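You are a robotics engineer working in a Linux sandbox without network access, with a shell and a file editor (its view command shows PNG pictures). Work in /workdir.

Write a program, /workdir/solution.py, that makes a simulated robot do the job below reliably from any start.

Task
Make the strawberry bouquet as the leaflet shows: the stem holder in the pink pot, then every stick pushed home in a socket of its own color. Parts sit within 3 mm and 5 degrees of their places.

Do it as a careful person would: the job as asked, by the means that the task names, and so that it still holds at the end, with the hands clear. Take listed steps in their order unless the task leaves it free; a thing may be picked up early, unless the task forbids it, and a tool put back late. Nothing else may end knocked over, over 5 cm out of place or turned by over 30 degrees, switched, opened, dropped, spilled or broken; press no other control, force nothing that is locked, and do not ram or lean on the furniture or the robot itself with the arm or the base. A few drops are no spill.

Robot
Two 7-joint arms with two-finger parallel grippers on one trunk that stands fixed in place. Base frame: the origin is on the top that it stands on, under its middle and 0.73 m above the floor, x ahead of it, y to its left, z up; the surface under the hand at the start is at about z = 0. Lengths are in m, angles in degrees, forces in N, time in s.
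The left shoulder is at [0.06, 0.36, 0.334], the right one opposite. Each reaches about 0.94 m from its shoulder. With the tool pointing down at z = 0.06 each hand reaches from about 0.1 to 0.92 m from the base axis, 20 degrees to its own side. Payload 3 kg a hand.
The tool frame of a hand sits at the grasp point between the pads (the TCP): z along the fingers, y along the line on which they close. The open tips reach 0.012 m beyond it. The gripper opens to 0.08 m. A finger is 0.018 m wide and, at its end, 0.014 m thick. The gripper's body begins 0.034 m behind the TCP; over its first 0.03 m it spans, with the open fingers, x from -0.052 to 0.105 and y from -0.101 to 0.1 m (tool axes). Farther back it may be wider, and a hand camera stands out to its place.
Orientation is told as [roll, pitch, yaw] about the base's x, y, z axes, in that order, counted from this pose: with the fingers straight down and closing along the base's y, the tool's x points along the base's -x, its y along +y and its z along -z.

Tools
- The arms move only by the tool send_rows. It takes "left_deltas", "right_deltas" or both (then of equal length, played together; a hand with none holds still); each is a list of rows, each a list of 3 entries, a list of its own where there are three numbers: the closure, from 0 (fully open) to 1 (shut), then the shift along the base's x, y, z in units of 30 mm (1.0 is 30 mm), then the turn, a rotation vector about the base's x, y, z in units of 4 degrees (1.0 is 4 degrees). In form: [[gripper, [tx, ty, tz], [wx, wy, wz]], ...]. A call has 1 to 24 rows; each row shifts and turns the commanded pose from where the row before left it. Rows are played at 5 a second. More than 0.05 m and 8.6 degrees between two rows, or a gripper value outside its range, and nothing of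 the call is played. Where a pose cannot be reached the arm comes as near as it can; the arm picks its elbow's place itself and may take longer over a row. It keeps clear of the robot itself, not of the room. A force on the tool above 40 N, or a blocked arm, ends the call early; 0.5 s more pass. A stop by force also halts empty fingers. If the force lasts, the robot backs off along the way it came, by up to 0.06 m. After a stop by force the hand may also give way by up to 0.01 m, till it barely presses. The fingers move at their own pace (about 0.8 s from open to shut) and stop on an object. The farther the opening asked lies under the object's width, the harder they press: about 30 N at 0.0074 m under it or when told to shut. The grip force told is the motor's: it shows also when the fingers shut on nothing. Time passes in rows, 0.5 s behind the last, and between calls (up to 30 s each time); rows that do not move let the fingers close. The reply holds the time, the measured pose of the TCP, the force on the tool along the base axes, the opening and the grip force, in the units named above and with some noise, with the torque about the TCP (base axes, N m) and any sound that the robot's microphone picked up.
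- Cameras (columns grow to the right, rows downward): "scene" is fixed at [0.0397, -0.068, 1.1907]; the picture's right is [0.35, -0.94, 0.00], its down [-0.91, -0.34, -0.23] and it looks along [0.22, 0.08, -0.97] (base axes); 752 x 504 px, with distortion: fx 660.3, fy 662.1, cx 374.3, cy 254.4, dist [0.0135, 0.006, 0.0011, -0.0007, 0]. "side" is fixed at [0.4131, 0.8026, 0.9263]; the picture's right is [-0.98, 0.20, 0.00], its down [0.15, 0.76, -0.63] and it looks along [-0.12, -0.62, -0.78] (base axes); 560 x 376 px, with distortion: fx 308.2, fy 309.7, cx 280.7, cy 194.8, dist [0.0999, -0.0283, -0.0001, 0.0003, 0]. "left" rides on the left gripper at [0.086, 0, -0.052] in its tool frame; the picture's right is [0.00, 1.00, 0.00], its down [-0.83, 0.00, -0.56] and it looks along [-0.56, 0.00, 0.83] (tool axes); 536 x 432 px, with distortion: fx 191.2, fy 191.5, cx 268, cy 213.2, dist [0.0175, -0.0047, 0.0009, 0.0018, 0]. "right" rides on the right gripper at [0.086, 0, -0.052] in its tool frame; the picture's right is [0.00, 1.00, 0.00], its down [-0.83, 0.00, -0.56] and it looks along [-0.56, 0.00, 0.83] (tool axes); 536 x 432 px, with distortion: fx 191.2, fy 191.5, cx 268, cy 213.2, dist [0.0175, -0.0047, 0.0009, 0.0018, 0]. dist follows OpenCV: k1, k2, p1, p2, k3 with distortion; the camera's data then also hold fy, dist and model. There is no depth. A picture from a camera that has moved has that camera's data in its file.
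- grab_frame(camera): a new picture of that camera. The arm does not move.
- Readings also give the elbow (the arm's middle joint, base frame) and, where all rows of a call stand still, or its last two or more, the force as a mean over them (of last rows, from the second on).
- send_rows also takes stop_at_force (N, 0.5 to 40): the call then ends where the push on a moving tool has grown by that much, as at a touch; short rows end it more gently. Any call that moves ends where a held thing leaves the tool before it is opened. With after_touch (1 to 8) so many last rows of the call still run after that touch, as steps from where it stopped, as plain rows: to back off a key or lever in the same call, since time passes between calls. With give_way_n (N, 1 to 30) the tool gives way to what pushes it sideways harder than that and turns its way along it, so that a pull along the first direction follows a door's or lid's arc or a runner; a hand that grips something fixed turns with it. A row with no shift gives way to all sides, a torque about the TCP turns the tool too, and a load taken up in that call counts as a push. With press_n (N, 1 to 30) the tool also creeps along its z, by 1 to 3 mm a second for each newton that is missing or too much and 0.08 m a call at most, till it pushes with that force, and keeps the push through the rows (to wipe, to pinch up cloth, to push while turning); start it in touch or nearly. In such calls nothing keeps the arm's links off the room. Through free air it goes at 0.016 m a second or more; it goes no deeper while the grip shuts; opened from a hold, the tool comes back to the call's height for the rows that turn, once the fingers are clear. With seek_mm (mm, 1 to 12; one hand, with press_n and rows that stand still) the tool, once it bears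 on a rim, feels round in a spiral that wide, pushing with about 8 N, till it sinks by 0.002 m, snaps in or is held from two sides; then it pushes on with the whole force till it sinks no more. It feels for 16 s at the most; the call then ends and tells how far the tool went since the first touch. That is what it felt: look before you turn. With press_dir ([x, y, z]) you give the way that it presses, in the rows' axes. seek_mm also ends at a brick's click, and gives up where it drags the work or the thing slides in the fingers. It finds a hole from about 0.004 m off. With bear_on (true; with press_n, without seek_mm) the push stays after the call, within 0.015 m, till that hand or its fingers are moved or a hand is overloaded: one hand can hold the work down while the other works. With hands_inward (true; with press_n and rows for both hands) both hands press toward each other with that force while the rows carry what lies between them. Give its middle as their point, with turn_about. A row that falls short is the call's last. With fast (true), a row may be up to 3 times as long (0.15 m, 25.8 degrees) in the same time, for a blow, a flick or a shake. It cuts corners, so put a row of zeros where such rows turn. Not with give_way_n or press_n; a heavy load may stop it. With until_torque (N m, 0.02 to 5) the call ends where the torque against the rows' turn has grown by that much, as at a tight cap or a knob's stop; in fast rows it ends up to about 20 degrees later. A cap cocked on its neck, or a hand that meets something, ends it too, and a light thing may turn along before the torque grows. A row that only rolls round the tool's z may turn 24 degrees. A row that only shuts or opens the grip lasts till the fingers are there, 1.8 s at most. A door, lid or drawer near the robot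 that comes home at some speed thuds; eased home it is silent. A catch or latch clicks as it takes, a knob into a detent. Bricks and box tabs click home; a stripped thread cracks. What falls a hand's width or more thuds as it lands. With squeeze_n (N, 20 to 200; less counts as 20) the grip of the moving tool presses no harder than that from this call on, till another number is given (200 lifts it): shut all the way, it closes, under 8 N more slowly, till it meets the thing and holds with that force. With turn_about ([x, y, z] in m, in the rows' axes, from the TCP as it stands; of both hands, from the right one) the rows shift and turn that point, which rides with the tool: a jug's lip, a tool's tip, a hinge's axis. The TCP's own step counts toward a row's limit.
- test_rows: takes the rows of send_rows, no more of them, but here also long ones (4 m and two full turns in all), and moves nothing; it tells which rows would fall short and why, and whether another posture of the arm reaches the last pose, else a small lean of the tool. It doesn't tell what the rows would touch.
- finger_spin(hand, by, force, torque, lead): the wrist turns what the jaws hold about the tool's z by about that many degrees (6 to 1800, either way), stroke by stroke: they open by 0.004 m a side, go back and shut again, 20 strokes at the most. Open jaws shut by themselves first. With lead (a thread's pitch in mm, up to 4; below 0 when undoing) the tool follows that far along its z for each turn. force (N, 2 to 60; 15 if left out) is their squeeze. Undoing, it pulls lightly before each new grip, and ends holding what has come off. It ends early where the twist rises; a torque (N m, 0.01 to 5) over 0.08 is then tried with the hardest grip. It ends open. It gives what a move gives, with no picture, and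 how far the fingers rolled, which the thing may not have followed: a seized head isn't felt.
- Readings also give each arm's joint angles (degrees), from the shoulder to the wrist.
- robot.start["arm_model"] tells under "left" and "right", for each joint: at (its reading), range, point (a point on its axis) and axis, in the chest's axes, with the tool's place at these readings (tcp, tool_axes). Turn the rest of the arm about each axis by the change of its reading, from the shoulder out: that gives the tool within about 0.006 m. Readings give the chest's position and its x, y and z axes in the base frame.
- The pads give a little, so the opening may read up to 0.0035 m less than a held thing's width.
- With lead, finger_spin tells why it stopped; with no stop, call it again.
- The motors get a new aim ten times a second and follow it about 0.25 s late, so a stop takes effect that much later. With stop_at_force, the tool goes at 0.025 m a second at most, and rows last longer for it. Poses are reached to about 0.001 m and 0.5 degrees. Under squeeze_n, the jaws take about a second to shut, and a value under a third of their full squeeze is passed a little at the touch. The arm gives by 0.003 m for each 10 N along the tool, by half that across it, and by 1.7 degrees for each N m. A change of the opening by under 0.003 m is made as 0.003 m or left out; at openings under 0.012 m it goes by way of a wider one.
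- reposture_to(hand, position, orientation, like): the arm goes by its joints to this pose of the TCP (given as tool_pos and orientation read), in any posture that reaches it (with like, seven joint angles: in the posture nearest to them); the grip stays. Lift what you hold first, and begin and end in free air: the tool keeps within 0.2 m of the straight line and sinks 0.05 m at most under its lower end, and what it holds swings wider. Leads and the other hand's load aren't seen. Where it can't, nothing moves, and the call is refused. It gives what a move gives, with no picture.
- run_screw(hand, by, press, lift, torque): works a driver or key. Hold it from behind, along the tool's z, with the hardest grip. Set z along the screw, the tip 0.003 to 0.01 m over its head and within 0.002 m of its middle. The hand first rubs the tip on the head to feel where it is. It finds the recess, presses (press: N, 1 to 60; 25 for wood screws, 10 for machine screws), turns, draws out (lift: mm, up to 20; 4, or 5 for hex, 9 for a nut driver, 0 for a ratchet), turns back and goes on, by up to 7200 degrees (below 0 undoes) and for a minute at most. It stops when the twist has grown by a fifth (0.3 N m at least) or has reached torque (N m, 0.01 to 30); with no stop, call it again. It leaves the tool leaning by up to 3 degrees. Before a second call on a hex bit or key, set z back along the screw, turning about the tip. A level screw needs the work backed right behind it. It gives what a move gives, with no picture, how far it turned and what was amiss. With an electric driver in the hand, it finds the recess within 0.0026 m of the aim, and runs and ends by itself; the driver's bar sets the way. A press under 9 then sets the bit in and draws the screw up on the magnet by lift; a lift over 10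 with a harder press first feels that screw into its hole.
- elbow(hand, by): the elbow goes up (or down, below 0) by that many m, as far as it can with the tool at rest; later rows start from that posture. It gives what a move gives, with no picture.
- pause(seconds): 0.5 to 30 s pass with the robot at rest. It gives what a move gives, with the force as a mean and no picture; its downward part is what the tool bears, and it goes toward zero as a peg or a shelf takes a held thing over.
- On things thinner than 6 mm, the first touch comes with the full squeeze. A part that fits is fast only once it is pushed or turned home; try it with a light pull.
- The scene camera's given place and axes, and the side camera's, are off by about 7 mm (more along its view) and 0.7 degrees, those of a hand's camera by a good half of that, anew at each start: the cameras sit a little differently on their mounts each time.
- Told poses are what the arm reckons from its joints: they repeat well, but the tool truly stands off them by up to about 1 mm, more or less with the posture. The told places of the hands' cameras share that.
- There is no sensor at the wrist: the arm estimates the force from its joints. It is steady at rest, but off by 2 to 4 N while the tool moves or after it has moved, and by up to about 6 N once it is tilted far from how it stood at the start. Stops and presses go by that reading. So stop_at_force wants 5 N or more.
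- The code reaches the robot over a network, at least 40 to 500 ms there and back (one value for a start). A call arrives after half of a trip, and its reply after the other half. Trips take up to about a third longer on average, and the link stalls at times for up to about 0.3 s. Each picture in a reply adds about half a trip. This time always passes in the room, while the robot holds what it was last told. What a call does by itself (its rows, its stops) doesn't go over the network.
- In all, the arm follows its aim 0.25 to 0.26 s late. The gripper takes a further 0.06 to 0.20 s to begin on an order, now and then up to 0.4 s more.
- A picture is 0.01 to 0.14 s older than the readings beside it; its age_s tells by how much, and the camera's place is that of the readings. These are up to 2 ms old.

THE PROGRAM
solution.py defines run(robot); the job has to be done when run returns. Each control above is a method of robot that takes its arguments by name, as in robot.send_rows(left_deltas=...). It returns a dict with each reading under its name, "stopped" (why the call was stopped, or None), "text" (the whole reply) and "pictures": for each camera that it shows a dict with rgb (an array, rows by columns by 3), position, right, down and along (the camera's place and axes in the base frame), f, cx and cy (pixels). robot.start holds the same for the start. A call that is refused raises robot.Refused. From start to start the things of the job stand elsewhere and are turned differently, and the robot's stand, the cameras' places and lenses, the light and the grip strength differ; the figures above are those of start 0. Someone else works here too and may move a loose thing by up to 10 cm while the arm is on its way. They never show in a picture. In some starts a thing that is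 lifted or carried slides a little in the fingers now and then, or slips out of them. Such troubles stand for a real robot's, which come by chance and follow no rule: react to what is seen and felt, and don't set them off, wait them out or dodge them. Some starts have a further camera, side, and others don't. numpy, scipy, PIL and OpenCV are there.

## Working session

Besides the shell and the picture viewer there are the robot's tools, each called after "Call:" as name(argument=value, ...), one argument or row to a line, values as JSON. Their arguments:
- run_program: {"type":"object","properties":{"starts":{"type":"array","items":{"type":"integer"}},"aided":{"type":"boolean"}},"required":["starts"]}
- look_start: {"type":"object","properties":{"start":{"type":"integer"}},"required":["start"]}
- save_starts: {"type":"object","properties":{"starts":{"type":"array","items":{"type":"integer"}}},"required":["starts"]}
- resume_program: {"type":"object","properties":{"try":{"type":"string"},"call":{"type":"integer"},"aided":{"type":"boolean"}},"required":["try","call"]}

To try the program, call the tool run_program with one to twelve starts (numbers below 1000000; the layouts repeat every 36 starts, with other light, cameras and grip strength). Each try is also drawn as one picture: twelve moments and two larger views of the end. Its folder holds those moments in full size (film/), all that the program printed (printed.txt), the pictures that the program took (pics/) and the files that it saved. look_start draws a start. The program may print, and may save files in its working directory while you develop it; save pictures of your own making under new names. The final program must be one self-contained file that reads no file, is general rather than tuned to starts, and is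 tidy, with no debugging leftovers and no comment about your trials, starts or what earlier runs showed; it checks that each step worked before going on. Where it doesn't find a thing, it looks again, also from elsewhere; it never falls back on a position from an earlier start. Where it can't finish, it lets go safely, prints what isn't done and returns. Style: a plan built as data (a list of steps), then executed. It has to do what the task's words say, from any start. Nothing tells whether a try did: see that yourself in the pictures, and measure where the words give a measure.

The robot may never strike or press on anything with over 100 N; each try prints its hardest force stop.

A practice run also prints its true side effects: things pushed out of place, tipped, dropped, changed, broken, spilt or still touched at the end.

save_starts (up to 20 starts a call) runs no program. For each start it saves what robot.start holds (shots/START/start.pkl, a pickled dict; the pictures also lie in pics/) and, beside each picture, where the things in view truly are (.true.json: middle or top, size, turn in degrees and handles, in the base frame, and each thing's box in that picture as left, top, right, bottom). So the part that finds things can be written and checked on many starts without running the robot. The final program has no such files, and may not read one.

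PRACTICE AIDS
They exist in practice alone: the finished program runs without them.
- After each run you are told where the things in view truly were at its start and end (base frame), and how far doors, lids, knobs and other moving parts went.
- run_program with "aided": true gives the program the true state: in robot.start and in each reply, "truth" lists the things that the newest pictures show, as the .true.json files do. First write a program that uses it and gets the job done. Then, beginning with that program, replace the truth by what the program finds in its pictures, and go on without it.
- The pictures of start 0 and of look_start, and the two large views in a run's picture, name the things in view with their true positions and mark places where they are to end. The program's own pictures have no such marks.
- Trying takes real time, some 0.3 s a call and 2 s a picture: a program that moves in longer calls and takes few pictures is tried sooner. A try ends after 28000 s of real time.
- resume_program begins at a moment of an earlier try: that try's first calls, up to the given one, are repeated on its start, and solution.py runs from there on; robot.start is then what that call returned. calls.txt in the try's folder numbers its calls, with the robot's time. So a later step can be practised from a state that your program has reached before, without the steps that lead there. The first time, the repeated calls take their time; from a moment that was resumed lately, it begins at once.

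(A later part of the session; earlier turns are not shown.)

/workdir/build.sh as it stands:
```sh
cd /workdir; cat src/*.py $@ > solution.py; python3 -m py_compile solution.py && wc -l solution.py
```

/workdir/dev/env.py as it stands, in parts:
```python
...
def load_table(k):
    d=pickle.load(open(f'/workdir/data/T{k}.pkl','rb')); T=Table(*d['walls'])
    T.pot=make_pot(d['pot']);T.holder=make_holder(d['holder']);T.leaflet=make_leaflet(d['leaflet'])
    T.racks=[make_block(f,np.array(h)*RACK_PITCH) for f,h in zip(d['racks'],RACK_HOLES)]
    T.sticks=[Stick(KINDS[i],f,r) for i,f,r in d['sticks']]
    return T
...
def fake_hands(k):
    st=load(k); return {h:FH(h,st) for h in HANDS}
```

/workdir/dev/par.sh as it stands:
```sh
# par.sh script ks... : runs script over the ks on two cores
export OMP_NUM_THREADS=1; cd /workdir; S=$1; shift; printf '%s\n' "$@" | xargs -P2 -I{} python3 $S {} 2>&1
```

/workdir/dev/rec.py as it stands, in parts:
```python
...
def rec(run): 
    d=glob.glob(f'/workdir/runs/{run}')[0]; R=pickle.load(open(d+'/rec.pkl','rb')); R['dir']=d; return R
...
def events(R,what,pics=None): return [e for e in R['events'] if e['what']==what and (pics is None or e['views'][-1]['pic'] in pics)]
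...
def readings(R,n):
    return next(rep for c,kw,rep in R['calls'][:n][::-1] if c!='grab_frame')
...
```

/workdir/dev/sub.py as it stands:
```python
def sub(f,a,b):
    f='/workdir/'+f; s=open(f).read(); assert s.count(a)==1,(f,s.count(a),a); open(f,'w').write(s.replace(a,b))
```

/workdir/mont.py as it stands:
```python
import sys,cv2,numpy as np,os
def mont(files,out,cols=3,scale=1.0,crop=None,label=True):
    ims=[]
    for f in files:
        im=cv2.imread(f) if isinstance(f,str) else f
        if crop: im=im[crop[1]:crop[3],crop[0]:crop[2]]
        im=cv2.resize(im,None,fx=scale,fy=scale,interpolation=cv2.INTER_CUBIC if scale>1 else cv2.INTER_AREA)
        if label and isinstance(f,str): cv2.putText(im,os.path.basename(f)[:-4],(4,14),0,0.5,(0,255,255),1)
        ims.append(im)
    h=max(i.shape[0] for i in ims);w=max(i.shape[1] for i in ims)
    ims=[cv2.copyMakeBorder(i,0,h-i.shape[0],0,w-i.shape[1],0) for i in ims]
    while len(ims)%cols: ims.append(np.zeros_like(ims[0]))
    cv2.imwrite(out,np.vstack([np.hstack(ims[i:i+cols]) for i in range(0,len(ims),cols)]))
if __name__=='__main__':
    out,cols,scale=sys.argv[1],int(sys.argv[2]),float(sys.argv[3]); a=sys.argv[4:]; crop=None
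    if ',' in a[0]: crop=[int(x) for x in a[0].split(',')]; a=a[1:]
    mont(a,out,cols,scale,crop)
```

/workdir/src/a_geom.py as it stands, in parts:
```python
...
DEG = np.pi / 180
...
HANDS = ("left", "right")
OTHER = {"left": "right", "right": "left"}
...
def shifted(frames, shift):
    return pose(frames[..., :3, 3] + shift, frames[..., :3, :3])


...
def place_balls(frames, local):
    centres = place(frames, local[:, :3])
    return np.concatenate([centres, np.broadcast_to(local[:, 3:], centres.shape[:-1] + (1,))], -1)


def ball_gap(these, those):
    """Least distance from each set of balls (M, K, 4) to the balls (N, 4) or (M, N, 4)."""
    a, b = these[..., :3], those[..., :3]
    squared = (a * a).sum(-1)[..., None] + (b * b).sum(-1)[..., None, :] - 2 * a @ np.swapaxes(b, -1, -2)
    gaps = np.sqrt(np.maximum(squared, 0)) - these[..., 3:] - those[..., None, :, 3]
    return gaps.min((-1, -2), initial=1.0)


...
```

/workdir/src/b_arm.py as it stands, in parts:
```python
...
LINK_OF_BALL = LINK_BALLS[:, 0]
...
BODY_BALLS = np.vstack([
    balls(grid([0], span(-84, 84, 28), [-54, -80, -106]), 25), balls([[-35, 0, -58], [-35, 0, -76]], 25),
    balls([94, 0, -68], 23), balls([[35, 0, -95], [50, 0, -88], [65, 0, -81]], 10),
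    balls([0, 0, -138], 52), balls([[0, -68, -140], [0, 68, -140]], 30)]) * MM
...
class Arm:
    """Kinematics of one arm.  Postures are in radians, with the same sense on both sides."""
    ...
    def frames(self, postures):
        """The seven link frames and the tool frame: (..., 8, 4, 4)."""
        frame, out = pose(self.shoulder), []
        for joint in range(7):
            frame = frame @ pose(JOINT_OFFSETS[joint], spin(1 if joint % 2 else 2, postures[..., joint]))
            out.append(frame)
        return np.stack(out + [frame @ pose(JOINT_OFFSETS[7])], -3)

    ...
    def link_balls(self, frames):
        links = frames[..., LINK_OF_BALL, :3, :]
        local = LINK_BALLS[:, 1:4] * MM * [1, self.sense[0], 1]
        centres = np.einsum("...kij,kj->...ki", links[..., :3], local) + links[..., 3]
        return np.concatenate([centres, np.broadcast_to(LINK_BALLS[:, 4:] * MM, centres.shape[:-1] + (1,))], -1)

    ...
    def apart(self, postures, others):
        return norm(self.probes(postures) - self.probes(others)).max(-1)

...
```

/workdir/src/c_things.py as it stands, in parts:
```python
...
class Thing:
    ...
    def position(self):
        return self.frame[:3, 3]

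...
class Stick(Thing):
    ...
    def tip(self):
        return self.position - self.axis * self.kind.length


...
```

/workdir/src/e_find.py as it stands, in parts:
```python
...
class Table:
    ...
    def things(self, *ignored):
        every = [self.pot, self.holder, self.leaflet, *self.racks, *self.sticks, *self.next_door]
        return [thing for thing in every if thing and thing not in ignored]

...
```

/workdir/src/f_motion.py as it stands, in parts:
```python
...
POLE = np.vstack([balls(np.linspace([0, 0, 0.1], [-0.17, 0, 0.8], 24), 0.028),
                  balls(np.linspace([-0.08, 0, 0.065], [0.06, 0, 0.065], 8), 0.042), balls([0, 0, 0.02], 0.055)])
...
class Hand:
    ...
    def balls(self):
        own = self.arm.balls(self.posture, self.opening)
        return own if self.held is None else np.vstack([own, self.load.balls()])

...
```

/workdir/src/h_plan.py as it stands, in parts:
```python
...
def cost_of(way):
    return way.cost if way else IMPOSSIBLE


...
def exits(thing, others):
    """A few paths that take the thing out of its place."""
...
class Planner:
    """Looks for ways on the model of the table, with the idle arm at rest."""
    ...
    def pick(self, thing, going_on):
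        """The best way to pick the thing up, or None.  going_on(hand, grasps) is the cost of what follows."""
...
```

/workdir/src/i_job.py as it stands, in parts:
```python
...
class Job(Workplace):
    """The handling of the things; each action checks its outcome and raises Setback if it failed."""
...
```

```bash
cd /workdir && cat > dev/refus.py <<'E'
exec(open('dev/rec.py').read())
for d in sorted(sum([glob.glob(f'runs/{a}*/rec.pkl') for a in sys.argv[1:]],[])):
    run=d.split('/')[1]; R=rec(run); arms={h:Arm(h,R['start']) for h in HANDS}
    for i,(c,kw,r) in enumerate(R['calls']):
        if c=='reposture_to':
            h=kw['hand']; q=np.array(r[h+'_joint angles']); dq=np.abs(q-kw['like']).max()
            if dq>4: print(run,'call',i,h,'from',np.round(readings(R,i)[h+'_joint angles']),'like',np.round(kw['like']),'got',q.round(),r['stopped'])
    for e in events(R,'stop'):
        if e['call']=='reposture_to':
            h=e['args']['hand']; rd=readings(R,e['calls']); a=arms[h]; q0=np.array(rd[h+'_joint angles'])*DEG*a.sense; q1=np.array(e['args']['like'])*DEG*a.sense
            o=arms[OTHER[h]]; ob=o.balls(np.array(rd[OTHER[h]+'_joint angles'])*DEG*o.sense,.05); Q=np.linspace(q0,q1,20); F=a.frames(Q); L=a.link_balls(F); hand=place_balls(F[:,7],BODY_BALLS)
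            trunk=np.concatenate([L[:,LINK_OF_BALL<=1],np.broadcast_to(a.foot,(20,3,4))],1)
            g=[ball_gap(L[:,LINK_OF_BALL>=2],ob),ball_gap(hand,ob),ball_gap(np.concatenate([L[:,LINK_OF_BALL>=2],hand],1),POLE),ball_gap(L[:,-9:],trunk),ball_gap(hand,trunk),ball_gap(hand,L[:,9:17])]
            print(run[4:],'REF',h[0],(q0/DEG).round().astype(int),(q1/DEG).round().astype(int),'lim %d'%(np.minimum(q1-a.low,a.high-q1).min()/DEG),'gaps',[int(x.min()*1e3) for x in g],'end',[int(x[-1]*1e3) for x in g])
E
python3 dev/refus.py 030 031 | cut -c1-250
```

```text
030_start63 call 1 right from [ 33.   9.   5. 106.  -1.  65.  38.] like [ 50.  -5. -47.  92.   0.  95.   5.] got [ 46.  -5. -43.  92.   0.  95.   5.] None
030_start63 call 4 left from [ -5.   9. -18. 128. -25.  68. -37.] like [-26.  -2. -21. 139.  -7.  76.  -7.] got [-17.  -2. -30. 139.  -7.  76.  -7.] None
030_start63 call 11 left from [ 34.  -7. -25. 146. -36.  64. -37.] like [ 72.   6. -37. 132. -17.  72. -27.] got [ 68.   6. -32. 132. -17.  72. -26.] None
030_start63 call 19 left from [ 54.  -8. -28. 149.  30.  60.  43.] like [ 52.  -7. -44. 120.  15.  77.  16.] got [ 44.  -6. -36. 120.  16.  78.  15.] None
030_start63 call 40 left from [ 47.  -5. -57.  92.   0.  95. -10.] like [ 28.  -1. -23. 124.  -0.  59.   5.] got [ 35.  -1. -31. 124.  -0.  59.   5.] None
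030_start63 call 54 left from [ 20.  -9.  29. 155.   8.  33. -10.] like [ 32.   4.  27. 149. -15.  25. -78.] got [ 27.   4.  32. 149. -16.  25. -78.] None
030_start63 call 74 right from [  3. -19.  34. 140.  70.  56.  57.] like [ 40.  -3.  17. 133.   2.  51.   3.] got [ 36.  -3.  21. 133.   2.  50.   2.] None
030_start63 call 83 right from [ 35.  -4.  22. 132.   2.  52.   3.] like [ 43.  -4. -13. 112.   1.  74.   4.] got [ 36.  -4.  -7. 112.   2.  74.   3.] None
030_start63 call 84 right from [ 36.  -4.  -7. 112.   2.  74.   3.] like [ 50.  -5. -47.  92.   0.  95.   5.] got [ 46.  -5. -43.  92.   0.  95.   4.] None
030_start63 call 85 left from [ 47.  -5. -58.  92.   0.  95. -10.] like [ 46.   2. -20. 113.  -8.  62. -72.] got [ 61.   2. -35. 113.  -8.  62. -72.] None
030_start63 call 135 right from [ 50.  16. -14.  86.  -8.  98.   1.] like [ 50.  -5. -47.  92.   0.  95.   5.] got [ 39.  -4. -37.  92.   1.  95.   4.] None
030_start63 call 136 left from [ 48.  -5. -58.  92.   0.  95. -10.] like [ 44.   2. -20. 115. -23.  39.  48.] got [ 58.   2. -34. 115. -22.  39.  48.] None
030_start63 call 162 right from [  2. -14.  32. 119.  44.  71.  29.] like [ 10.   5.  25. 114.  42.  78. -49.] got [  6.   5.  30. 114.  42.  77. -48.] None
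030_start63 call 195 right from [ 33. -25.  -5. 131.  20.  37. -48.] like [ 50.  -5. -47.  92.   0.  95.   5.] got [ 45.  -5. -43.  92.   1.  95.   5.] None
030_start63 call 208 left from [ 43.   4. -18. 104.  -8.  89.  -8.] like [ 50.  -5. -60.  92.  -0.  95. -10.] got [ 44.  -5. -55.  92.   1.  95. -10.] None
030_start63 call 228 right from [ 51.   9.  25. 117. -24.  68.  42.] like [ 50.   2. -11. 105. -12.  82.  24.] got [ 44.   2.  -5. 105. -12.  82.  24.] None
030_start63 call 229 right from [ 44.   2.  -5. 105. -12.  82.  24.] like [ 50.  -5. -47.  92.   0.  95.   5.] got [ 45.  -5. -42.  92.   0.  95.   5.] None
030_start63 call 390 right from [ 63.   4.  25. 128. -55.  73. -36.] like [ 57.  -1. -11. 110. -27.  84. -16.] got [ 40.  -1.   5. 110. -27.  84. -15.] None
030_start63 call 391 right from [ 40.  -1.   5. 110. -27.  84. -15.] like [ 50.  -5. -47.  92.   0.  95.   5.] got [ 46.  -5. -43.  92.   1.  95.   5.] None
030_start63 call 445 right from [ 42.  27. -17.  71.   6. 106.  19.] like [ 50.  -5. -47.  92.   0.  95.   5.] got [ 42.  -4. -40.  92.   1.  95.   4.] None
030_start63 call 467 right from [ 36. -10.  12. 132.  70.  49.  88.] like [-40.   1.  46. 133.  57.  81.  45.] got [-27.   0.  33. 133.  58.  81.  45.] None
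030_start63 call 528 right from [ 71.  15.   8. 122. -39.  43.   5.] like [ 67.   4.  -0. 132.  37.  35.  33.] got [ 61.   4.   5. 133.  36.  34.  34.] None
030_start63 call 539 right from [ 53. -13. -27. 122.  50.  60.  37.] like [ 50.  -5. -47.  92.   0.  95.   5.] got [ 42.  -5. -39.  92.   1.  95.   4.] None
030_start63 call 542 left from [ 14. -20.  -9. 157.  83.  87.  13.] like [ 50.  -5. -60.  92.  -0.  95. -10.] got [ 43.  -4. -53.  92.   1.  95. -11.] None
030_start63 call 543 left from [ 43.  -4. -53.  92.   1.  95. -11.] like [ 42.  -0.  -5. 111. -25.  76. -27.] got [ 62.  -0. -24. 111. -26.  76. -27.] None
030_start63 call 560 left from [ 49.   2.  36. 132. -42.  61. -39.] like [ 49.  -1. -12. 112. -21.  78. -25.] got [ 24.  -1.  13. 112. -20.  78. -25.] None
start63 REF r [  60   18   14  116  -21   47 -200] [  69   27    9  119  -26   37 -190] lim 19 gaps [36, 12, 88, 268, 425, 234] end [36, 12, 88, 268, 425, 234]
030_start66 call 17 left from [ -8.  14.  50. 127.  18.  66.  43.] like [ 21.   4.  -5. 110.   9.  81.  16.] got [ 16.   5.  -0. 110.   8.  81.  17.] None
030_start66 call 37 right from [ 27.   6.  -2. 108.  12.  76.  31.] like [ 50.  -5. -47.  92.   0.  95.   5.] got [ 42.  -4. -40.  92.   1.  95.   4.] None
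030_start66 call 39 left from [ 48.  -5. -58.  92.   0.  95. -10.] like [ 36.   2. -26. 119.  -1.  60.  10.] got [ 54.   2. -44. 119.  -0.  60.  10.] None
030_start66 call 98 left from [37. 33. 35. 81. 20. 62. 36.] like [ 42.  -8.  28. 146. -36.  39. -60.] got [ 38.  -8.  32. 146. -35.  38. -60.] None
030_start66 call 122 left from [  47.   16.   29.  120.  -27.   54. -186.] like [ 33.  -6.  11. 132.  64.  29. -87.] got [ 27.  -6.  16. 132.  64.  30. -87.] None
030_start66 call 136 right from [  8.  -8.  13. 132.  49.  66.   5.] like [ 19.  -3.   8. 131.  33.  67. -66.] got [ 13.  -3.  15. 131.  33.  68. -66.] None
030_start66 call 137 right from [ 13.  -3.  15. 131.  33.  68. -66.] like [  28.    2.    6.  129.   18.   69. -137.] got [  16.    2.   18.  129.   17.   69. -137.] None
030_start66 call 146 right from [  16.    4.   18.  127.   16.   70. -137.] like [ 33.  -1. -15. 110.   8.  82. -66.] got [  9.  -1.   9. 110.   8.  82. -66.] None
030_start66 call 147 right from [  9.  -1.   9. 110.   8.  82. -66.] like [ 50.  -5. -47.  92.   0.  95.   5.] got [ 44.  -5. -41.  92.   1.  95.   4.] None
030_start66 call 150 left from [105.  18. -32. 123. -27.   7. -25.] like [106.  37. -33. 122. -21.  -8. -23.] got [106.  37. -34. 121. -26.  -8. -18.] None
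030_start66 call 205 right from [ 42. -24. -26. 125.  26.  70. -47.] like [ 50.  -5. -47.  92.   0.  95.   5.] got [ 45.  -5. -42.  92.   0.  95.   5.] None
030_start66 call 316 left from [ 12. -26.  22. 141. -13.  84. -27.] like [ 69.   2.  21. 127. -58.  84. -51.] got [ 61.   2.  30. 127. -58.  84. -51.] None
030_start66 call 328 left from [ 68.   5.  23. 129. -60.  82. -46.] like [ 59.   0. -19. 110. -30.  89. -28.] got [ 40.   0.  -0. 110. -30.  89. -28.] None
030_start66 call 350 right from [ 54.   6.  28. 136. -45.  76.  -9.] like [ 51.   4. -10. 107. -20.  91.  -4.] got [ 44.   4.  -2. 107. -21.  91.  -3.] None
030_start66 call 351 right from [ 44.   4.  -2. 107. -21.  91.  -3.] like [ 49.   1. -49.  78.   4. 105.   2.] got [ 21.   0. -21.  78.   3. 105.   3.] None
030_start66 call 396 right from [ 31. -27.  -4. 138.  31.  67. -57.] like [ 50.  -5. -47.  92.   0.  95.   5.] got [ 44.  -4. -42.  92.   1.  95.   4.] None
030_start66 call 400 left from [ 43. -16. -22. 129.  42.  52.  76.] like [ 25.  -4.  -6. 134.  54.  62.  -3.] got [ 30.  -4. -11. 134.  54.  62.  -2.] None
030_start66 call 418 left from [ 19.   8. -20. 116.  37.  91. -84.] like [ 50.  -5. -60.  92.  -0.  95. -10.] got [ 44.  -4. -54.  92.   1.  95. -11.] None
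030_start66 call 451 right from [ 45.  22.  31. 113. -10.  33. -63.] like [ 51.   2.  -7. 131.  35.  53.   3.] got [ 47.   2.  -2. 131.  34.  53.   3.] None
030_start66 call 499 right from [ -6. -23.  28. 164. 113.  84.  27.] like [ 37.   3. -47. 130.  49.  92.  38.] got [ 24.   2. -34. 130.  48.  92.  38.] None
030_start66 call 500 right from [ 24.   2. -34. 130.  48.  92.  38.] like [ 45.  -1. -39. 151.  61.  72.  30.] got [ 31.  -1. -25. 152.  62.  72.  30.] None
030_start66 call 509 right from [ 28.   4. -26. 149.  60.  74.  26.] like [ 50.  -5. -47.  92.   0.  95.   5.] got [ 42.  -4. -40.  92.   1.  95.   4.] None
030_start66 call 535 right from [ 47. -11. -26. 145. 102.  25.  32.] like [ 45. -13. -37. 160. 146.  -5. -14.] got [ 44. -13. -34. 160. 142.  -5.  -9.] None
030_start66 call 547 right from [ 56. -22. -39. 130.  64.  46.   5.] like [ 50.  -5. -47.  92.   0.  95.   5.] got [ 43.  -4. -41.  92.   1.  95.   4.] None
030_start66 call 564 left from [ 61. -11. -20. 150.  50.  37.  73.] like [ 55.  -8. -40. 121.  25.  66.  32.] got [ 48.  -8. -34. 121.  26.  66.  31.] None
030_start66 call 566 right from [ 43.  -4. -41.  92.   1.  95.   4.] like [ 47.   8. -53. 131.  -1.  77. -13.] got [ 43.   8. -49. 131.  -1.  78. -12.] None
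030_start67 call 1 right from [ 30.   8.   5. 106.  -1.  65.  35.] like [ 50.  -5. -47.  92.   0.  95.   5.] got [ 44.  -4. -42.  92.   1.  95.   4.] None
030_start67 call 5 left from [ -3.   4. -18. 124. -25.  76. -39.] like [-67.  -1.  20. 139.  -5.  76.  -7.] got [-60.  -1.  13. 139.  -5.  76.  -7.] None
030_start67 call 18 left from [ 60.   7. -25. 129.  15.  78.  13.] like [ 55.   1. -42. 110.   7.  86.   2.] got [ 46.   1. -34. 110.   7.  86.   2.] None
030_start67 call 20 right from [ 44.  -4. -42.  92.   1.  95.   4.] like [ 22.   5.  -9. 131.  -1.  78.  -3.] got [ 26.   5. -14. 131.  -1.  78.  -4.] None
030_start67 call 39 left from [ 47.  -5. -57.  92.   0.  95. -10.] like [ 32.  -1. -26. 123.  -0.  59.  10.] got [ 51.  -1. -45. 123.  -0.  59.  10.] None
030_start67 call 40 left from [ 51.  -1. -45. 123.  -0.  59.  10.] like [ 17.   3.   6. 154.  -1.  23.  30.] got [ 26.   3.  -3. 154.  -0.  23.  30.] None
030_start67 call 77 left from [ 19. -13.  18. 140.  31.  62. -87.] like [   8.  -10.   37.  136.   10.   72. -178.] got [  13.   -9.   33.  136.    8.   72. -177.] None
030_start67 call 158 left from [  39.   -4.   -9.  115.   -3.   73. -103.] like [  23.   -4.   46.  138.   -6.   51. -196.] got [  31.   -4.   38.  138.   -7.   50. -196.] None
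030_start67 call 180 right from [ 61. -18. -10. 147.  60.  26.  57.] like [ 52.  -2.   3. 130.  36.  47. -14.] got [ 59.  -2.  -4. 130.  35.  47. -13.] None
030_start67 call 218 right from [  43.   17.   33.  107.  -25.   77. -125.] like [ 46.   6.  -7.  99. -12.  86. -60.] got [ 42.   6.  -3. 100. -13.  86. -59.] None
030_start67 call 219 right from [ 42.   6.  -3. 100. -13.  86. -59.] like [ 50.  -5. -47.  92.   0.  95.   5.] got [ 43.  -4. -40.  92.   1.  95.   4.] None
030_start67 call 256 left from [ 37.  11.  16. 112.  -6.  79. -94.] like [ 44.   3. -22. 102.  -3.  87. -52.] got [ 39.   3. -18. 102.  -3.  87. -52.] None
030_start67 call 258 right from [ 42.  -5. -40.  92.   1.  95.   4.] like [  9.   1.  10. 113.  -3.  68.  11.] got [ 48.   1. -29. 113.  -3.  68.  11.] None
030_start67 call 270 right from [-16.   4.  54. 128.  -3.  48.  16.] like [ 27.  -0.   8. 131.  51.  63.  57.] got [ 18.  -0.  18. 131.  51.  63.  57.] None
030_start67 call 282 right from [ 53.   4. -41. 115.  52.  96.  44.] like [ 50.  -5. -47.  92.   0.  95.   5.] got [ 45.  -5. -42.  92.   1.  95.   5.] None
030_start67 call 287 right from [ 45.  -5. -42.  92.   1.  95.   5.] like [ 23.   3.   1. 105.  24.  70. -84.] got [ 27.   3.  -4. 105.  24.  70. -84.] None
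030_start67 call 332 right from [ 42.  10.  42. 116. -43.  83. -58.] like [ 46.   3.  -3. 104. -21.  89. -26.] got [ 40.   3.   4. 104. -22.  89. -26.] None
030_start67 call 333 right from [ 40.   3.   4. 104. -22.  89. -26.] like [ 50.  -5. -47.  92.   0.  95.   5.] got [ 42.  -5. -39.  92.   1.  95.   4.] None
030_start67 call 354 right from [ 55.  25. -16.  69. -16. 111.  -5.] like [ 50.  -5. -47.  92.   0.  95.   5.] got [ 40.  -4. -38.  92.   1.  95.   4.] None
030_start67 call 450 left from [ 49.  -5. -59.  92.   0.  95. -10.] like [ 22.   6. -41. 117. -13.  57. -65.] got [ 27.   7. -46. 117. -12.  56. -65.] None
030_start67 call 502 right from [ 23. -14.   0. 117.  49.  76. -40.] like [ 50.  -5. -47.  92.   0.  95.   5.] got [ 46.  -5. -43.  92.   0.  95.   5.] None
030_start67 call 505 left from [-18. -36.  24. 144.  50.  96.  94.] like [ 49.  -0. -58.  91.  -7. 101.  -3.] got [ 41.  -0. -50.  91.  -6. 101.  -3.] None
030_start67 call 536 left from [ 11. -10.   1. 150. -32.  63. -37.] like [ 80.  -4. -41. 127. -21.  86. -26.] got [ 73.  -4. -35. 127. -20.  86. -27.] None
030_start67 call 537 left from [ 73.  -4. -35. 127. -20.  86. -27.] like [ 79.   2. -42. 131. -18.  77. -27.] got [ 72.   2. -35. 131. -18.  77. -27.] NoneTraceback (most recent call last):
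  File "/workdir/dev/refus.py", line 7, in <module>
    if dq>4: print(run,'call',i,h,'from',np.round(readings(R,i)[h+'_joint angles']),'like',np.round(kw['like']),'got',q.round(),r['stopped'])
                                                  ~~~~~~~~^^^^^
  File "<string>", line 24, in readings
StopIteration
```

```bash
cd /workdir && cat src/b_arm.py
```

```text
# ---------------------------------------------------------------------------- the arms

TOOL_DOWN = np.diag([-1.0, 1.0, -1.0])
FULL_OPENING = 80 * MM
JOINT_OFFSETS = np.array([[0, 0, 0], [0, 0, 0], [0, 0, 0], [82.5, 0, 316], [-82.5, 0, 384],
                          [0, 0, 0], [-88, 0, 107], [0, 0, 100]]) * MM
# Balls (link, x, y, z, radius) that wrap the links of the right arm; the left is its mirror image.
LINK_BALLS = np.array([
    [0, 0, 0, -165, 62], [0, 0, -10, -110, 64], [0, 0, -35, -55, 64], [0, 0, -68, 0, 64],
    [1, 0, 20, 0, 64], [1, 0, 68, 0, 64], [1, 0, 35, 55, 64], [1, 0, 10, 110, 62], [1, 0, 0, 165, 60],
    [2, 0, 0, 220, 60], [2, 30, 15, 270, 62], [2, 82, 55, 316, 60],
    [3, 0, -55, 0, 60], [3, 0, 0, 0, 58], [3, -45, -20, 45, 62], [3, -82, 0, 95, 60],
    [4, 0, 0, -235, 58], [4, 0, 25, -185, 52], [4, 0, 60, -140, 42], [4, 0, 82, -95, 40],
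    [4, 0, 88, -50, 44], [4, 0, 78, 0, 52], [4, 0, 30, 0, 56],
    [5, 0, -5, 0, 54], [5, -45, 0, -15, 54], [5, -88, 0, -35, 50], [5, -88, 0, 0, 50], [5, -88, 0, 35, 48]])
LINK_OF_BALL = LINK_BALLS[:, 0]
# Boxes of the gripper in the tool frame, mirrored in y: body, collar, block, camera, stalk, wrist.
BODY_BOXES = np.array([
    [-21, 21, -103, 103, -125, -34], [-30, 30, -40, 40, -115, -70], [-53, -20, -19, 19, -87, -45],
    [74, 112, -15, 15, -86, -51], [20, 80, -6, 6, -103, -70], [-45, 45, -45, 45, -165, -111],
    [-26, 26, -95, 95, -163, -118]]) * MM
# Boxes of a finger, with y counted from its pad.
FINGER_BOXES = np.array([[-9, 9, 0, 14, -6, 12], [-10, 10, 1, 20, -18, -6], [-11, 11, 4, 27, -36, -18]]) * MM
BODY_CORNERS, FINGER_CORNERS = (np.vstack([grid(box[:2], box[2:4], box[4:]) for box in boxes])
                                for boxes in (BODY_BOXES, FINGER_BOXES))
BODY_BALLS = np.vstack([
    balls(grid([0], span(-84, 84, 28), [-54, -80, -106]), 25), balls([[-35, 0, -58], [-35, 0, -76]], 25),
    balls([94, 0, -68], 23), balls([[35, 0, -95], [50, 0, -88], [65, 0, -81]], 10),
    balls([0, 0, -138], 52), balls([[0, -68, -140], [0, 68, -140]], 30)]) * MM
FINGER_BALLS = np.array([[0, 7, 4, 11], [0, 10, -8, 11], [0, 16, -20, 12], [0, 17, -30, 12]]) * MM
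# The camera's frame (right, down, along) in the tool frame, as built.
CAMERA_MOUNT = pose([0.0863, 0, -0.052], spin(1, -34 * DEG) @ spin(2, 90 * DEG))


def both_fingers(points, opening):
    """Points or balls of one finger, for both fingers at one or more openings."""
    one = points + np.multiply.outer(opening, np.eye(points.shape[1])[1] / 2)[..., None, :]
    return np.concatenate([one, one * (1 - 2 * np.eye(points.shape[1])[1])], -2)


def hand_balls(opening):
    return np.vstack([BODY_BALLS, both_fingers(FINGER_BALLS, opening)])


def hand_gaps(tools, opening, things, way_in=0.0, shut_to=None):
    """Least distance of the fingers and of the body from the balls, for each tool pose.

    way_in adds the room swept while coming in along the tool's z, shut_to that swept by closing.
    """
    fingers, body = np.full((2, len(tools)), 0.04)
    outer, inner = (np.broadcast_to(gap, len(tools)).astype(np.float32) / 2
                    for gap in (opening, opening if shut_to is None else shut_to))
    chunk = max(1, 200000 // max(len(things), 1))
    for first in range(0, len(tools), chunk):
        local = place(invert(tools[first:first + chunk]), things[:, :3]).astype(np.float32)
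        x, y, z = local[..., 0], np.abs(local[..., 1]), local[..., 2]
        reach = things[:, 3] + 0.04
        which, ball = np.nonzero((x > -0.053 - reach) & (x < 0.112 + reach) & (y < 0.103 + reach)
                                 & (z < 0.012 + reach) & (z > -0.165 - way_in - reach))
        x, y, z, which = x[which, ball], y[which, ball], z[which, ball], which + first
        for out, boxes, low, high in ((fingers, FINGER_BOXES, inner[which], outer[which]), (body, BODY_BOXES, 0, 0)):
            gaps = np.min([box_gap(x, y, z, (x0, x1, y0 + low, y1 + high, z0 - way_in, z1))
                           for x0, x1, y0, y1, z0, z1 in boxes.tolist()], 0)
            np.minimum.at(out, which, gaps - things[ball, 3])
    return fingers, body


class Arm:
    """Kinematics of one arm.  Postures are in radians, with the same sense on both sides."""

    def __init__(self, name, start):
        model = start["arm_model"][name]
        self.name = name
        self.sense = np.array([-1, 1, -1, 1, -1, 1, -1]) if name == "left" else np.ones(7)
        self.shoulder = np.array(model["point"][0]) + start["chest position"]
        self.low, self.high = np.sort(np.array(model["range"]) * DEG * self.sense[:, None], 1).T
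        self.low[5] = max(self.low[5], -26 * DEG)  # bent back farther, the hand comes too near the forearm
        self.foot = balls(self.shoulder * [1, 1, 0] + [[0, 0, 0.02], [0, 0, 0.09], [-0.07, 0, 0.04]],
                          [0.105, 0.08, 0.105])

    def frames(self, postures):
        """The seven link frames and the tool frame: (..., 8, 4, 4)."""
        frame, out = pose(self.shoulder), []
        for joint in range(7):
            frame = frame @ pose(JOINT_OFFSETS[joint], spin(1 if joint % 2 else 2, postures[..., joint]))
            out.append(frame)
        return np.stack(out + [frame @ pose(JOINT_OFFSETS[7])], -3)

    def tool(self, postures):
        return self.frames(postures)[..., 7, :, :]

    def link_balls(self, frames):
        links = frames[..., LINK_OF_BALL, :3, :]
        local = LINK_BALLS[:, 1:4] * MM * [1, self.sense[0], 1]
        centres = np.einsum("...kij,kj->...ki", links[..., :3], local) + links[..., 3]
        return np.concatenate([centres, np.broadcast_to(LINK_BALLS[:, 4:] * MM, centres.shape[:-1] + (1,))], -1)

    def balls(self, posture, opening):
        """The whole arm, as the other arm has to keep clear of it."""
        frames = self.frames(posture)
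        links = self.link_balls(frames) + np.outer(np.where(LINK_OF_BALL < 2, 21, 10), [0, 0, 0, MM])
        return np.vstack([self.foot, links, place_balls(frames[7], hand_balls(opening))])

    def probes(self, postures):
        """A few points of the arm, to measure how far it moves."""
        frames = self.frames(postures)
        tips = place(frames[..., 7, :, :], np.array([[0, 0, 0.1], [0.1, 0, -0.06], [0, 0.1, -0.06], [0, -0.1, -0.06]]))
        return np.concatenate([frames[..., 3:5, :3, 3], tips], -2)

    def apart(self, postures, others):
        return norm(self.probes(postures) - self.probes(others)).max(-1)

    def slack(self, postures):
        """How far the postures stay from the joint limits."""
        return np.minimum(postures - self.low, self.high - postures).min(-1)

    def solve(self, tools, step=5 * DEG, slack=6 * DEG):
        """Postures for the tool poses, sampled over the last joint: (index of the pose, posture)."""
        tools = np.reshape(tools, (-1, 4, 4))
        last = np.arange(self.low[6] + slack, self.high[6] - slack, step)
        wrist = tools[:, None, :3, :3] @ spin(2, -last)
        back = np.einsum("nkji,nj->nki", wrist, self.shoulder - tools[:, :3, 3]) + JOINT_OFFSETS[6:].sum(0)
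        (ux, _, uz), (fx, _, fz) = JOINT_OFFSETS[3:5]
        upper, fore = np.hypot(ux, uz), np.hypot(fx, fz)
        bend = ((back ** 2).sum(-1) - upper ** 2 - fore ** 2) / (2 * upper * fore)
        q4 = np.arccos(np.clip(bend, -1, 1)) + np.arctan2(ux, uz) - np.arctan2(fx, fz)
        side, ahead = uz * np.sin(q4) - ux * np.cos(q4) - fx, -(ux * np.sin(q4) + uz * np.cos(q4) + fz)
        reach = np.hypot(back[..., 0], back[..., 2])
        index, k = np.nonzero((np.abs(bend) < 0.96) & (np.abs(ahead) < reach) & (q4 < self.high[3] - slack))
        back, wrist, q4, side, ahead, reach = (v[index, k] for v in (back, wrist, q4, side, ahead, reach))
        found = []
        for flip in (1, -1):
            q6 = flip * np.arccos(ahead / reach) - np.arctan2(back[:, 0], back[:, 2])
            q6 = (q6 + np.pi / 2) % (2 * np.pi) - np.pi / 2
            q5 = np.arctan2(-back[:, 1] * side, (np.cos(q6) * back[:, 0] + np.sin(q6) * back[:, 2]) * side)
            axes = wrist @ spin(1, -q6) @ spin(2, -q5) @ spin(1, -q4)
            for lean in (1, -1):
                found.append(np.stack([np.arctan2(lean * axes[:, 1, 2], lean * axes[:, 0, 2]),
                                       lean * np.arccos(np.clip(axes[:, 2, 2], -1, 1)),
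                                       np.arctan2(lean * axes[:, 2, 1], -lean * axes[:, 2, 0]),
                                       q4, q5, q6, last[k]], 1))
        postures, index = np.concatenate(found), np.tile(index, 4)
        keep = (self.slack(postures) > slack) & (np.abs(postures[:, [0, 2]]).max(1) < 115 * DEG)
        return index[keep], postures[keep]

    def follow(self, posture, *goals, step=0.012):
        """The postures that the controller takes on straight moves, or None where it would fall short."""
        aims, trail = [self.tool(posture)], [posture]
        for goal in goals:
            start = aims[-1]
            shift, turn = offset(start, goal)
            aims += [between(start, goal, share) for share in span(0, 1, step / max(norm(shift), 0.15 * norm(turn), 1e-6))[1:]]
        for aim in aims[1:]:
            q = trail[-1]
            for _ in range(2):
                frames = self.frames(q)
                axes = frames[np.arange(7), :3, [2, 1, 2, 1, 2, 1, 2]]
                jacobian = np.hstack([np.cross(axes, frames[7, :3, 3] - frames[:7, :3, 3]), axes]).T
                miss = np.concatenate(offset(frames[7], aim))
                q = q + jacobian.T @ np.linalg.solve(jacobian @ jacobian.T + 1e-6 * np.eye(6), miss)
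            if self.slack(q) < 1.5 * DEG or np.abs(q - trail[-1]).max() > 14 * DEG or q[3] < 38 * DEG:
                return None
            trail.append(q)
        return np.array(trail)

    def strain(self, postures):
        """A cost that favours an upright elbow and joints well inside their ranges."""
        room = np.minimum(postures - self.low, self.high - postures)
        near_limit = np.exp(-room / (np.array([15, 15, 15, 5, 15, 12, 15]) * DEG)).sum(-1)
        return (postures[..., [0, 2, 4]] ** 2 @ [0.15, 0.3, 0.15]) + 1.5 * near_limit
```

```bash
cd /workdir && python3 - <<'E'
s=open('dev/refus.py').read()
s=s.replace("dq=np.abs(q-kw['like']).max()","dq=arms[h].apart(q*DEG*arms[h].sense,np.array(kw['like'])*DEG*arms[h].sense)").replace("if dq>4:","if dq>.025 and i>3:")
open('dev/refus.py','w').write(s)
E
python3 dev/refus.py 030 031 2>&1 | sed 's/  */ /g' | cut -c1-200 | head -30
```

```text
start63 REF r [ 60 18 14 116 -21 47 -200] [ 69 27 9 119 -26 37 -190] lim 19 gaps [36, 12, 88, 268, 425, 234] end [36, 12, 88, 268, 425, 234]
start108 REF l [-44 -13 0 153 -40 10 156] [-29 -55 0 135 -14 32 112] lim 39 gaps [337, 271, 263, 210, 272, 216] end [427, 384, 273, 269, 354, 218]
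start108 REF r [ 68 -32 -18 143 -97 22 0] [ 85 -46 -9 168 -146 -11 -3] lim 6 gaps [304, 214, 23, 58, 89, 192] end [370, 264, 23, 58, 89, 192]
start108 REF r [ 39 -33 1 155 -51 7 -63] [ 46 -29 10 157 -104 -6 -38] lim 16 gaps [293, 185, 142, 91, 179, 198] end [293, 185, 142, 94, 179, 198]
start108 REF r [ 35 -39 -10 137 -84 -5 -67] [ 26 -34 2 168 -154 -18 -10] lim 6 gaps [411, 332, 225, 52, 69, 182] end [455, 377, 225, 52, 69, 182]
031_start113 call 734 left from [ 13. 10. 4. 136. 25. 51. 63.] like [ 26. -7. 11. 145. 45. 28. -8.] got [ 24. -5. 12. 145. 37. 28. 5.] stopped (left hand): the held thing left the tool; the commanded 
start113 REF l [-31 -25 -16 142 -17 42 -31] [-51 -3 -15 134 -58 -14 -31] lim 11 gaps [174, 195, 208, 246, 293, 188] end [174, 196, 208, 291, 358, 188]
031_start68 call 279 left from [ 24. -27. -11. 140. 55. 69. -167.] like [ -20. -59. 31. 114. 40. 94. -187.] got [ 9. -47. 24. 117. 20. 82. -171.] None
start68 REF l [ 21 -45 -34 148 94 16 132] [ 18 -54 -62 161 117 -20 169] lim 5 gaps [339, 322, 82, 44, 63, 179] end [339, 322, 82, 44, 63, 179]
start69 REF r [ 43 -2 32 130 -64 15 23] [ 30 -39 49 168 -124 -19 28] lim 6 gaps [106, 40, 20, 26, 29, 181] end [312, 239, 58, 26, 29, 181]
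start69 REF r [ 22 -33 47 160 -69 -5 35] [ 21 -49 70 162 -149 -20 27] lim 5 gaps [221, 165, 24, 25, 28, 179] end [264, 272, 35, 25, 28, 179]
start70 REF r [ 60 -32 -18 159 120 31 105] [ 47 -26 0 161 39 12 79] lim 13 gaps [344, 341, 235, 129, 203, 216] end [344, 341, 235, 168, 228, 217]
start97 REF r [ 13 -40 43 153 -138 -20 -69] [ 21 -48 43 150 -72 38 -6] lim 23 gaps [235, 176, 84, 89, 117, 179] end [235, 224, 87, 92, 219, 234]
start97 REF r [ 13 -40 43 153 -138 -20 -69] [ 0 -56 51 157 -73 17 -57] lim 17 gaps [261, 212, 110, 53, 117, 179] end [261, 251, 118, 53, 176, 222]
start97 REF r [ 13 -40 43 153 -138 -20 -69] [ 39 -50 18 160 -81 30 -26] lim 14 gaps [293, 201, 108, 71, 117, 179] end [322, 277, 135, 71, 183, 231]
start97 REF r [ 13 -40 43 153 -138 -20 -69] [ 45 -10 0 157 -61 10 -153] lim 17 gaps [289, 214, 109, 92, 117, 179] end [312, 282, 182, 103, 264, 217]
start97 REF r [ 13 -40 43 153 -138 -20 -69] [ 48 -33 17 154 -71 15 -131] lim 19 gaps [254, 169, 92, 94, 117, 179] end [254, 171, 112, 99, 253, 221]
start97 REF r [ 13 -40 43 153 -138 -20 -69] [ 14 -37 47 159 -80 -7 -130] lim 15 gaps [243, 157, 83, 45, 117, 179] end [243, 157, 87, 45, 180, 197]
start97 REF r [ 33 -29 2 154 -89 24 -79] [ 20 -49 52 158 -123 1 -81] lim 15 gaps [265, 169, 66, 76, 136, 207] end [265, 169, 66, 76, 136, 207]
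```

```bash
cd /workdir && bash build.sh dev/hook.py && timeout 500 bash dev/par.sh dev/fake.py 2 9 2>&1 | tail -12 | cut -c1-200
```

```text
2628 solution.py
 strawberry can be reached.
Setback: no socket for a pink strawberry can be reached.
Setback: no socket for a pink strawberry can be reached.
Setback: no socket for a pink strawberry can be reached.
Setback: no socket for a pink strawberry can be reached.
Setback: no socket for a pink strawberry can be reached.
Setback: no socket for a pink strawberry can be reached.
Setback: no socket for a pink strawberry can be reached.
Setback: no socket for a pink strawberry can be reached.
Setback: no socket for a pink strawberry can be reached.
Not done: 1 of the sockets for a pink strawberry are empty.
t 789 cpu 66 calls 1122 pics 333
```

```bash
cd /workdir && cat dev/fake.py | cut -c1-260
```

```text
# runs solution.py on a purely kinematic robot with the vision's verdicts stubbed: catches slips in the code
import sys,os,time,pickle; sys.path.insert(0,'/workdir')
from lib0 import load
exec(compile(open('/workdir/solution.py').read(),'solution.py','exec'))
_e=open('/workdir/dev/env.py').read(); exec(_e[_e.index('def load_table'):_e.index('def top_map')])
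K=int(sys.argv[1]); os.makedirs(f'/tmp/fake{K}',exist_ok=True); os.chdir(f'/tmp/fake{K}')
class Fake:
    class Refused(Exception): pass
    def __init__(s,k): s.start=load(k); s.r=dict(s.start); s.arms={h:Arm(h,s.start) for h in HANDS}; s.want=0
    def q(s,h): return np.array(s.r[h+'_joint angles'])*DEG*s.arms[h].sense
    def put(s,h,q):
        s.r=dict(s.r); T=s.arms[h].tool(q); s.r[h+'_tool_pos']=T[:3,3]; s.r[h+'_orientation']=Rotation.from_matrix(T[:3,:3]@TOOL_DOWN).as_euler('xyz',degrees=True); s.r[h+'_joint angles']=q/DEG*s.arms[h].sense; s.r['time_s']+=1; s.r['pictures']={}
    def reposture_to(s,hand,position,orientation,like): s.put(hand,np.array(like)*DEG*s.arms[hand].sense); return s.r
    def send_rows(s,**kw):
        for h in HANDS:
            R=kw.get(h+'_deltas')
            if R:
                assert len(R)<=24 and all(norm(np.array(r[1]))*.03<=.05 and norm(np.array(r[2]))*4<=8.6 for r in R)
                T=s.arms[h].tool(s.q(h)); G=pose(T[:3,3]+.03*np.sum([r[1] for r in R],0),Rotation.from_rotvec(4*DEG*np.sum([r[2] for r in R],0)).as_matrix()@T[:3,:3])
                t=s.arms[h].follow(s.q(h),G)
                if t is None: print('NOFOLLOW'); i,q=s.arms[h].solve(G,slack=0); t=[q[np.argmin(norm(q-s.q(h)))]]
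                s.put(h,t[-1]); s.r[h+'_opening']=.08*(1-R[-1][0]) if R[-1][0]<1 else s.want if s.r[h+'_opening']>s.want+.002 else s.r[h+'_opening']
        return s.r
    def grab_frame(s,camera):
        p=dict(s.start['pictures'][camera]); T=s.arms[camera].tool(s.q(camera))@CAMERA_MOUNT; p.update(position=T[:3,3],right=T[:3,0],down=T[:3,1],along=T[:3,2]); return dict(pictures={camera:p})
F=Fake(K); _T=[]
def read_table(views,held,earlier):
    if not _T: _T.append(load_table(K))
    return _T[0]
_fit,_evi,_st=fit,evidence,shows_tip
def fit(things,views,*a,**k): _fit([t.at(t.frame) for t in things],views[-1:],(2,))
def evidence(t,v): _evi(t,v); return .6
_col=coloured
def coloured(t,v): _col(t,v); return .8
def shows_tip(v,t): _st(v,t); return True
_co=Job.shut
def co(s,w,*a): F.want=float(w.grasp.width)-.001; return _co(s,w,*a)
Job.shut=co
_ez=Job.ease
def ez(s,h,goal,*a,**k):
    r=_ez(s,h,goal,*a,**k)
    if h.held and h.held.kind and s.table.seated and min(norm(h.load.tip-(s.table.home(i)[:3,3]-s.table.home(i)[:3,2]*SOCKETS[i][0].length)) for i in range(17))<.012: return OVERSHOOT-.001
    return r
Job.ease=ez
_dr=Job.drag
def dr(s,w): _dr(s,w); w.thing.frame=shifted(w.thing.frame,w.exit[0])
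Job.drag=dr
run(F)
```

```bash
cd /workdir && python3 - <<'E'
exec(open('dev/sub.py').read())
sub('dev/fake.py','run(F)','''_pd=Planner.draw_pot; _jd=Job.draw_pot; _W=[]
def pd(s,*a): _W[:]=[_pd(s,*a)]; return _W[0]
def jd(s):
    _W[:]=[None]; _jd(s)
    if _W[0]: s.table.pot.frame=shifted(s.table.pot.frame,_W[0].exit[0])
Planner.draw_pot=pd; Job.draw_pot=jd
run(F)''')
E
timeout 560 bash dev/par.sh dev/fake.py 2 9 28 5 2>&1 | tail -12 | cut -c1-200
```

```text
Setback: the next thing is out of reach.
Setback: the next thing is out of reach.
Setback: the next thing is out of reach.
Setback: the next thing is out of reach.
Setback: the next thing is out of reach.
Setback: the next thing is out of reach.
Setback: the next thing is out of reach.
Setback: the next thing is out of reach.
Setback: the next thing is out of reach.
Setback: the next thing is out of reach.
Not done: 1 of the sockets for a pink strawberry are empty.
t 807 cpu 176 calls 1141 pics 334
```

```bash
cd /workdir && for k in 2 9 28 5; do echo == $k; grep -c . /tmp/fake$k/log.txt; grep "Setback\|Not done\|DRAW\|DRAG" /tmp/fake$k/log.txt | uniq -c | head -5 | cut -c1-150; done; timeout 500 bash dev/par.sh dev/t_seq.py 2 5 9 28 8 10 23 25
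```

```text
== 2
40
      1 25 DRAW right [.286,-.135,.0] by [.03,.03,.0] at [.043,.044,.066] cost 0.2 call 39
     15 Setback: the next thing is out of reach.
      1 Not done: the stem holder is not in the pot.
      1 Not done: 1 of the sockets for a gold strawberry are empty.
      1 Not done: 4 of the sockets for a white strawberry are empty.
== 9
269
      1 24 DRAW left [.251,.106,.0] by [.022,-.037,.0] at [.029,-.053,.066] cost 0.4 call 38
== 28
277
      1 25 DRAW right [.273,-.133,.0] by [.03,.03,.0] at [.044,.043,.066] cost 0.1 call 39
     15 Setback: the next thing is out of reach.
      1 Not done: 1 of the sockets for a pink strawberry are empty.
== 5
257
      1 25 DRAW right [.322,-.152,.0] by [.037,.021,.0] at [.053,.031,.066] cost 0.9 call 39
2 5s shift [30. 30.] handovers 0 lays 0 drags 0 noroute 0 nofollow 0 worst [] ['!!! the next thing is out of reach']
5 51s shift [37. 21.] handovers 7 lays 0 drags 0 noroute 0 nofollow 0 worst [5.4, 10.9, 17.9] []
9 59s shift [ 22. -37.] handovers 8 lays 0 drags 0 noroute 0 nofollow 0 worst [7.3, 9.3, 10.5] []
28 72s shift [30. 30.] handovers 8 lays 0 drags 0 noroute 0 nofollow 0 worst [7.6, 8.4, 9.8] ['!!! the next thing is out of reach']
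8 72s shift [29. -8.] handovers 9 lays 0 drags 0 noroute 0 nofollow 0 worst [7.3, 8.7, 13.1] []
23 56s shift [37. 21.] handovers 12 lays 0 drags 0 noroute 0 nofollow 0 worst [5.9, 6.2, 9.6] []
10 75s shift [ 8. 29.] handovers 8 lays 0 drags 0 noroute 0 nofollow 0 worst [5.6, 7.8, 10.8] []
25 61s shift [37. 22.] handovers 8 lays 0 drags 0 noroute 0 nofollow 0 worst [6.5, 6.5, 12.6] []
```

```bash
cd /workdir && cat /tmp/seq28.txt; echo; cat dev/maps.py; python3 - <<'E'
exec(open('/workdir/dev/env.py').read())
T=load_table(2); H=fake_hands(2)
for sh in (0,1):
    T.pot.frame=shifted(T.pot.frame,np.array([.03,.03,0])*sh)
    print([np.round(p[0],3) for p in exits(T.holder,T.things(T.holder))], cost_of(Planner(T,H,[]).pick(T.holder,anyhow)))
for s in T.sticks:
    g=ball_gap(s.balls()[None],T.holder.balls())[0]
    if g<.02: print(s.kind.colour,s.position.round(3),s.tip.round(3),round(g,4),cost_of(Planner(T,H,[]).pick(s,anyhow)))
E
```

```text
| holder:lH0(0.1) | g:rS129(9.8)* ~4 >lH50(0.7) 0(0.1) | w:lH20(0.7) 1(0.1) | w:rH-30(1.0) 3(0.1) | w:lH40(1.1) 2(0.1) | w:lS100(5.9)* >rH30(1.1) 4(0.7) | r:lS-93(7.3) >rS-90(7.6) >lH-10(1.2) 5(0.0) | r:rH10(0.6) 8(0.0) | r:rS91(6.9) >lH20(1.7) 6(0.1) | r:rS92(8.4) >lH0(1.3) 7(0.1) | p:rH-30(0.8) ~4 9(0.1)_ ~4 | p:lH0(0.6) 16(0.0) | p:rH-10(0.5) 15(-0.0) | p:rH-30(1.1) 10(0.0) | p:lH50(2.8) 13(0.9) | p:rS90(3.6) >lH-10(0.9) 12(0.1) | p:rS110(4.0) >lH-10(1.1) 11(0.1) !!! the next thing is out of reach
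exec(open('dev/env.py').read())
mont([top_map(load_table(int(k)),label=k,s=600) for k in sys.argv[1:]],'v/a.png',2)
[array([ 0.02 , -0.003,  0.02 ]), array([-0.003, -0.02 ,  0.02 ]), array([0.016, 0.012, 0.02 ]), array([ 0.012, -0.016,  0.02 ])] 100.0
[array([ 0.02 , -0.003,  0.02 ]), array([-0.003, -0.02 ,  0.02 ]), array([0.016, 0.012, 0.02 ]), array([ 0.012, -0.016,  0.02 ])] 100.0
pink [0.385 0.056 0.018] [0.467 0.045 0.038] -0.0083 100.0
```

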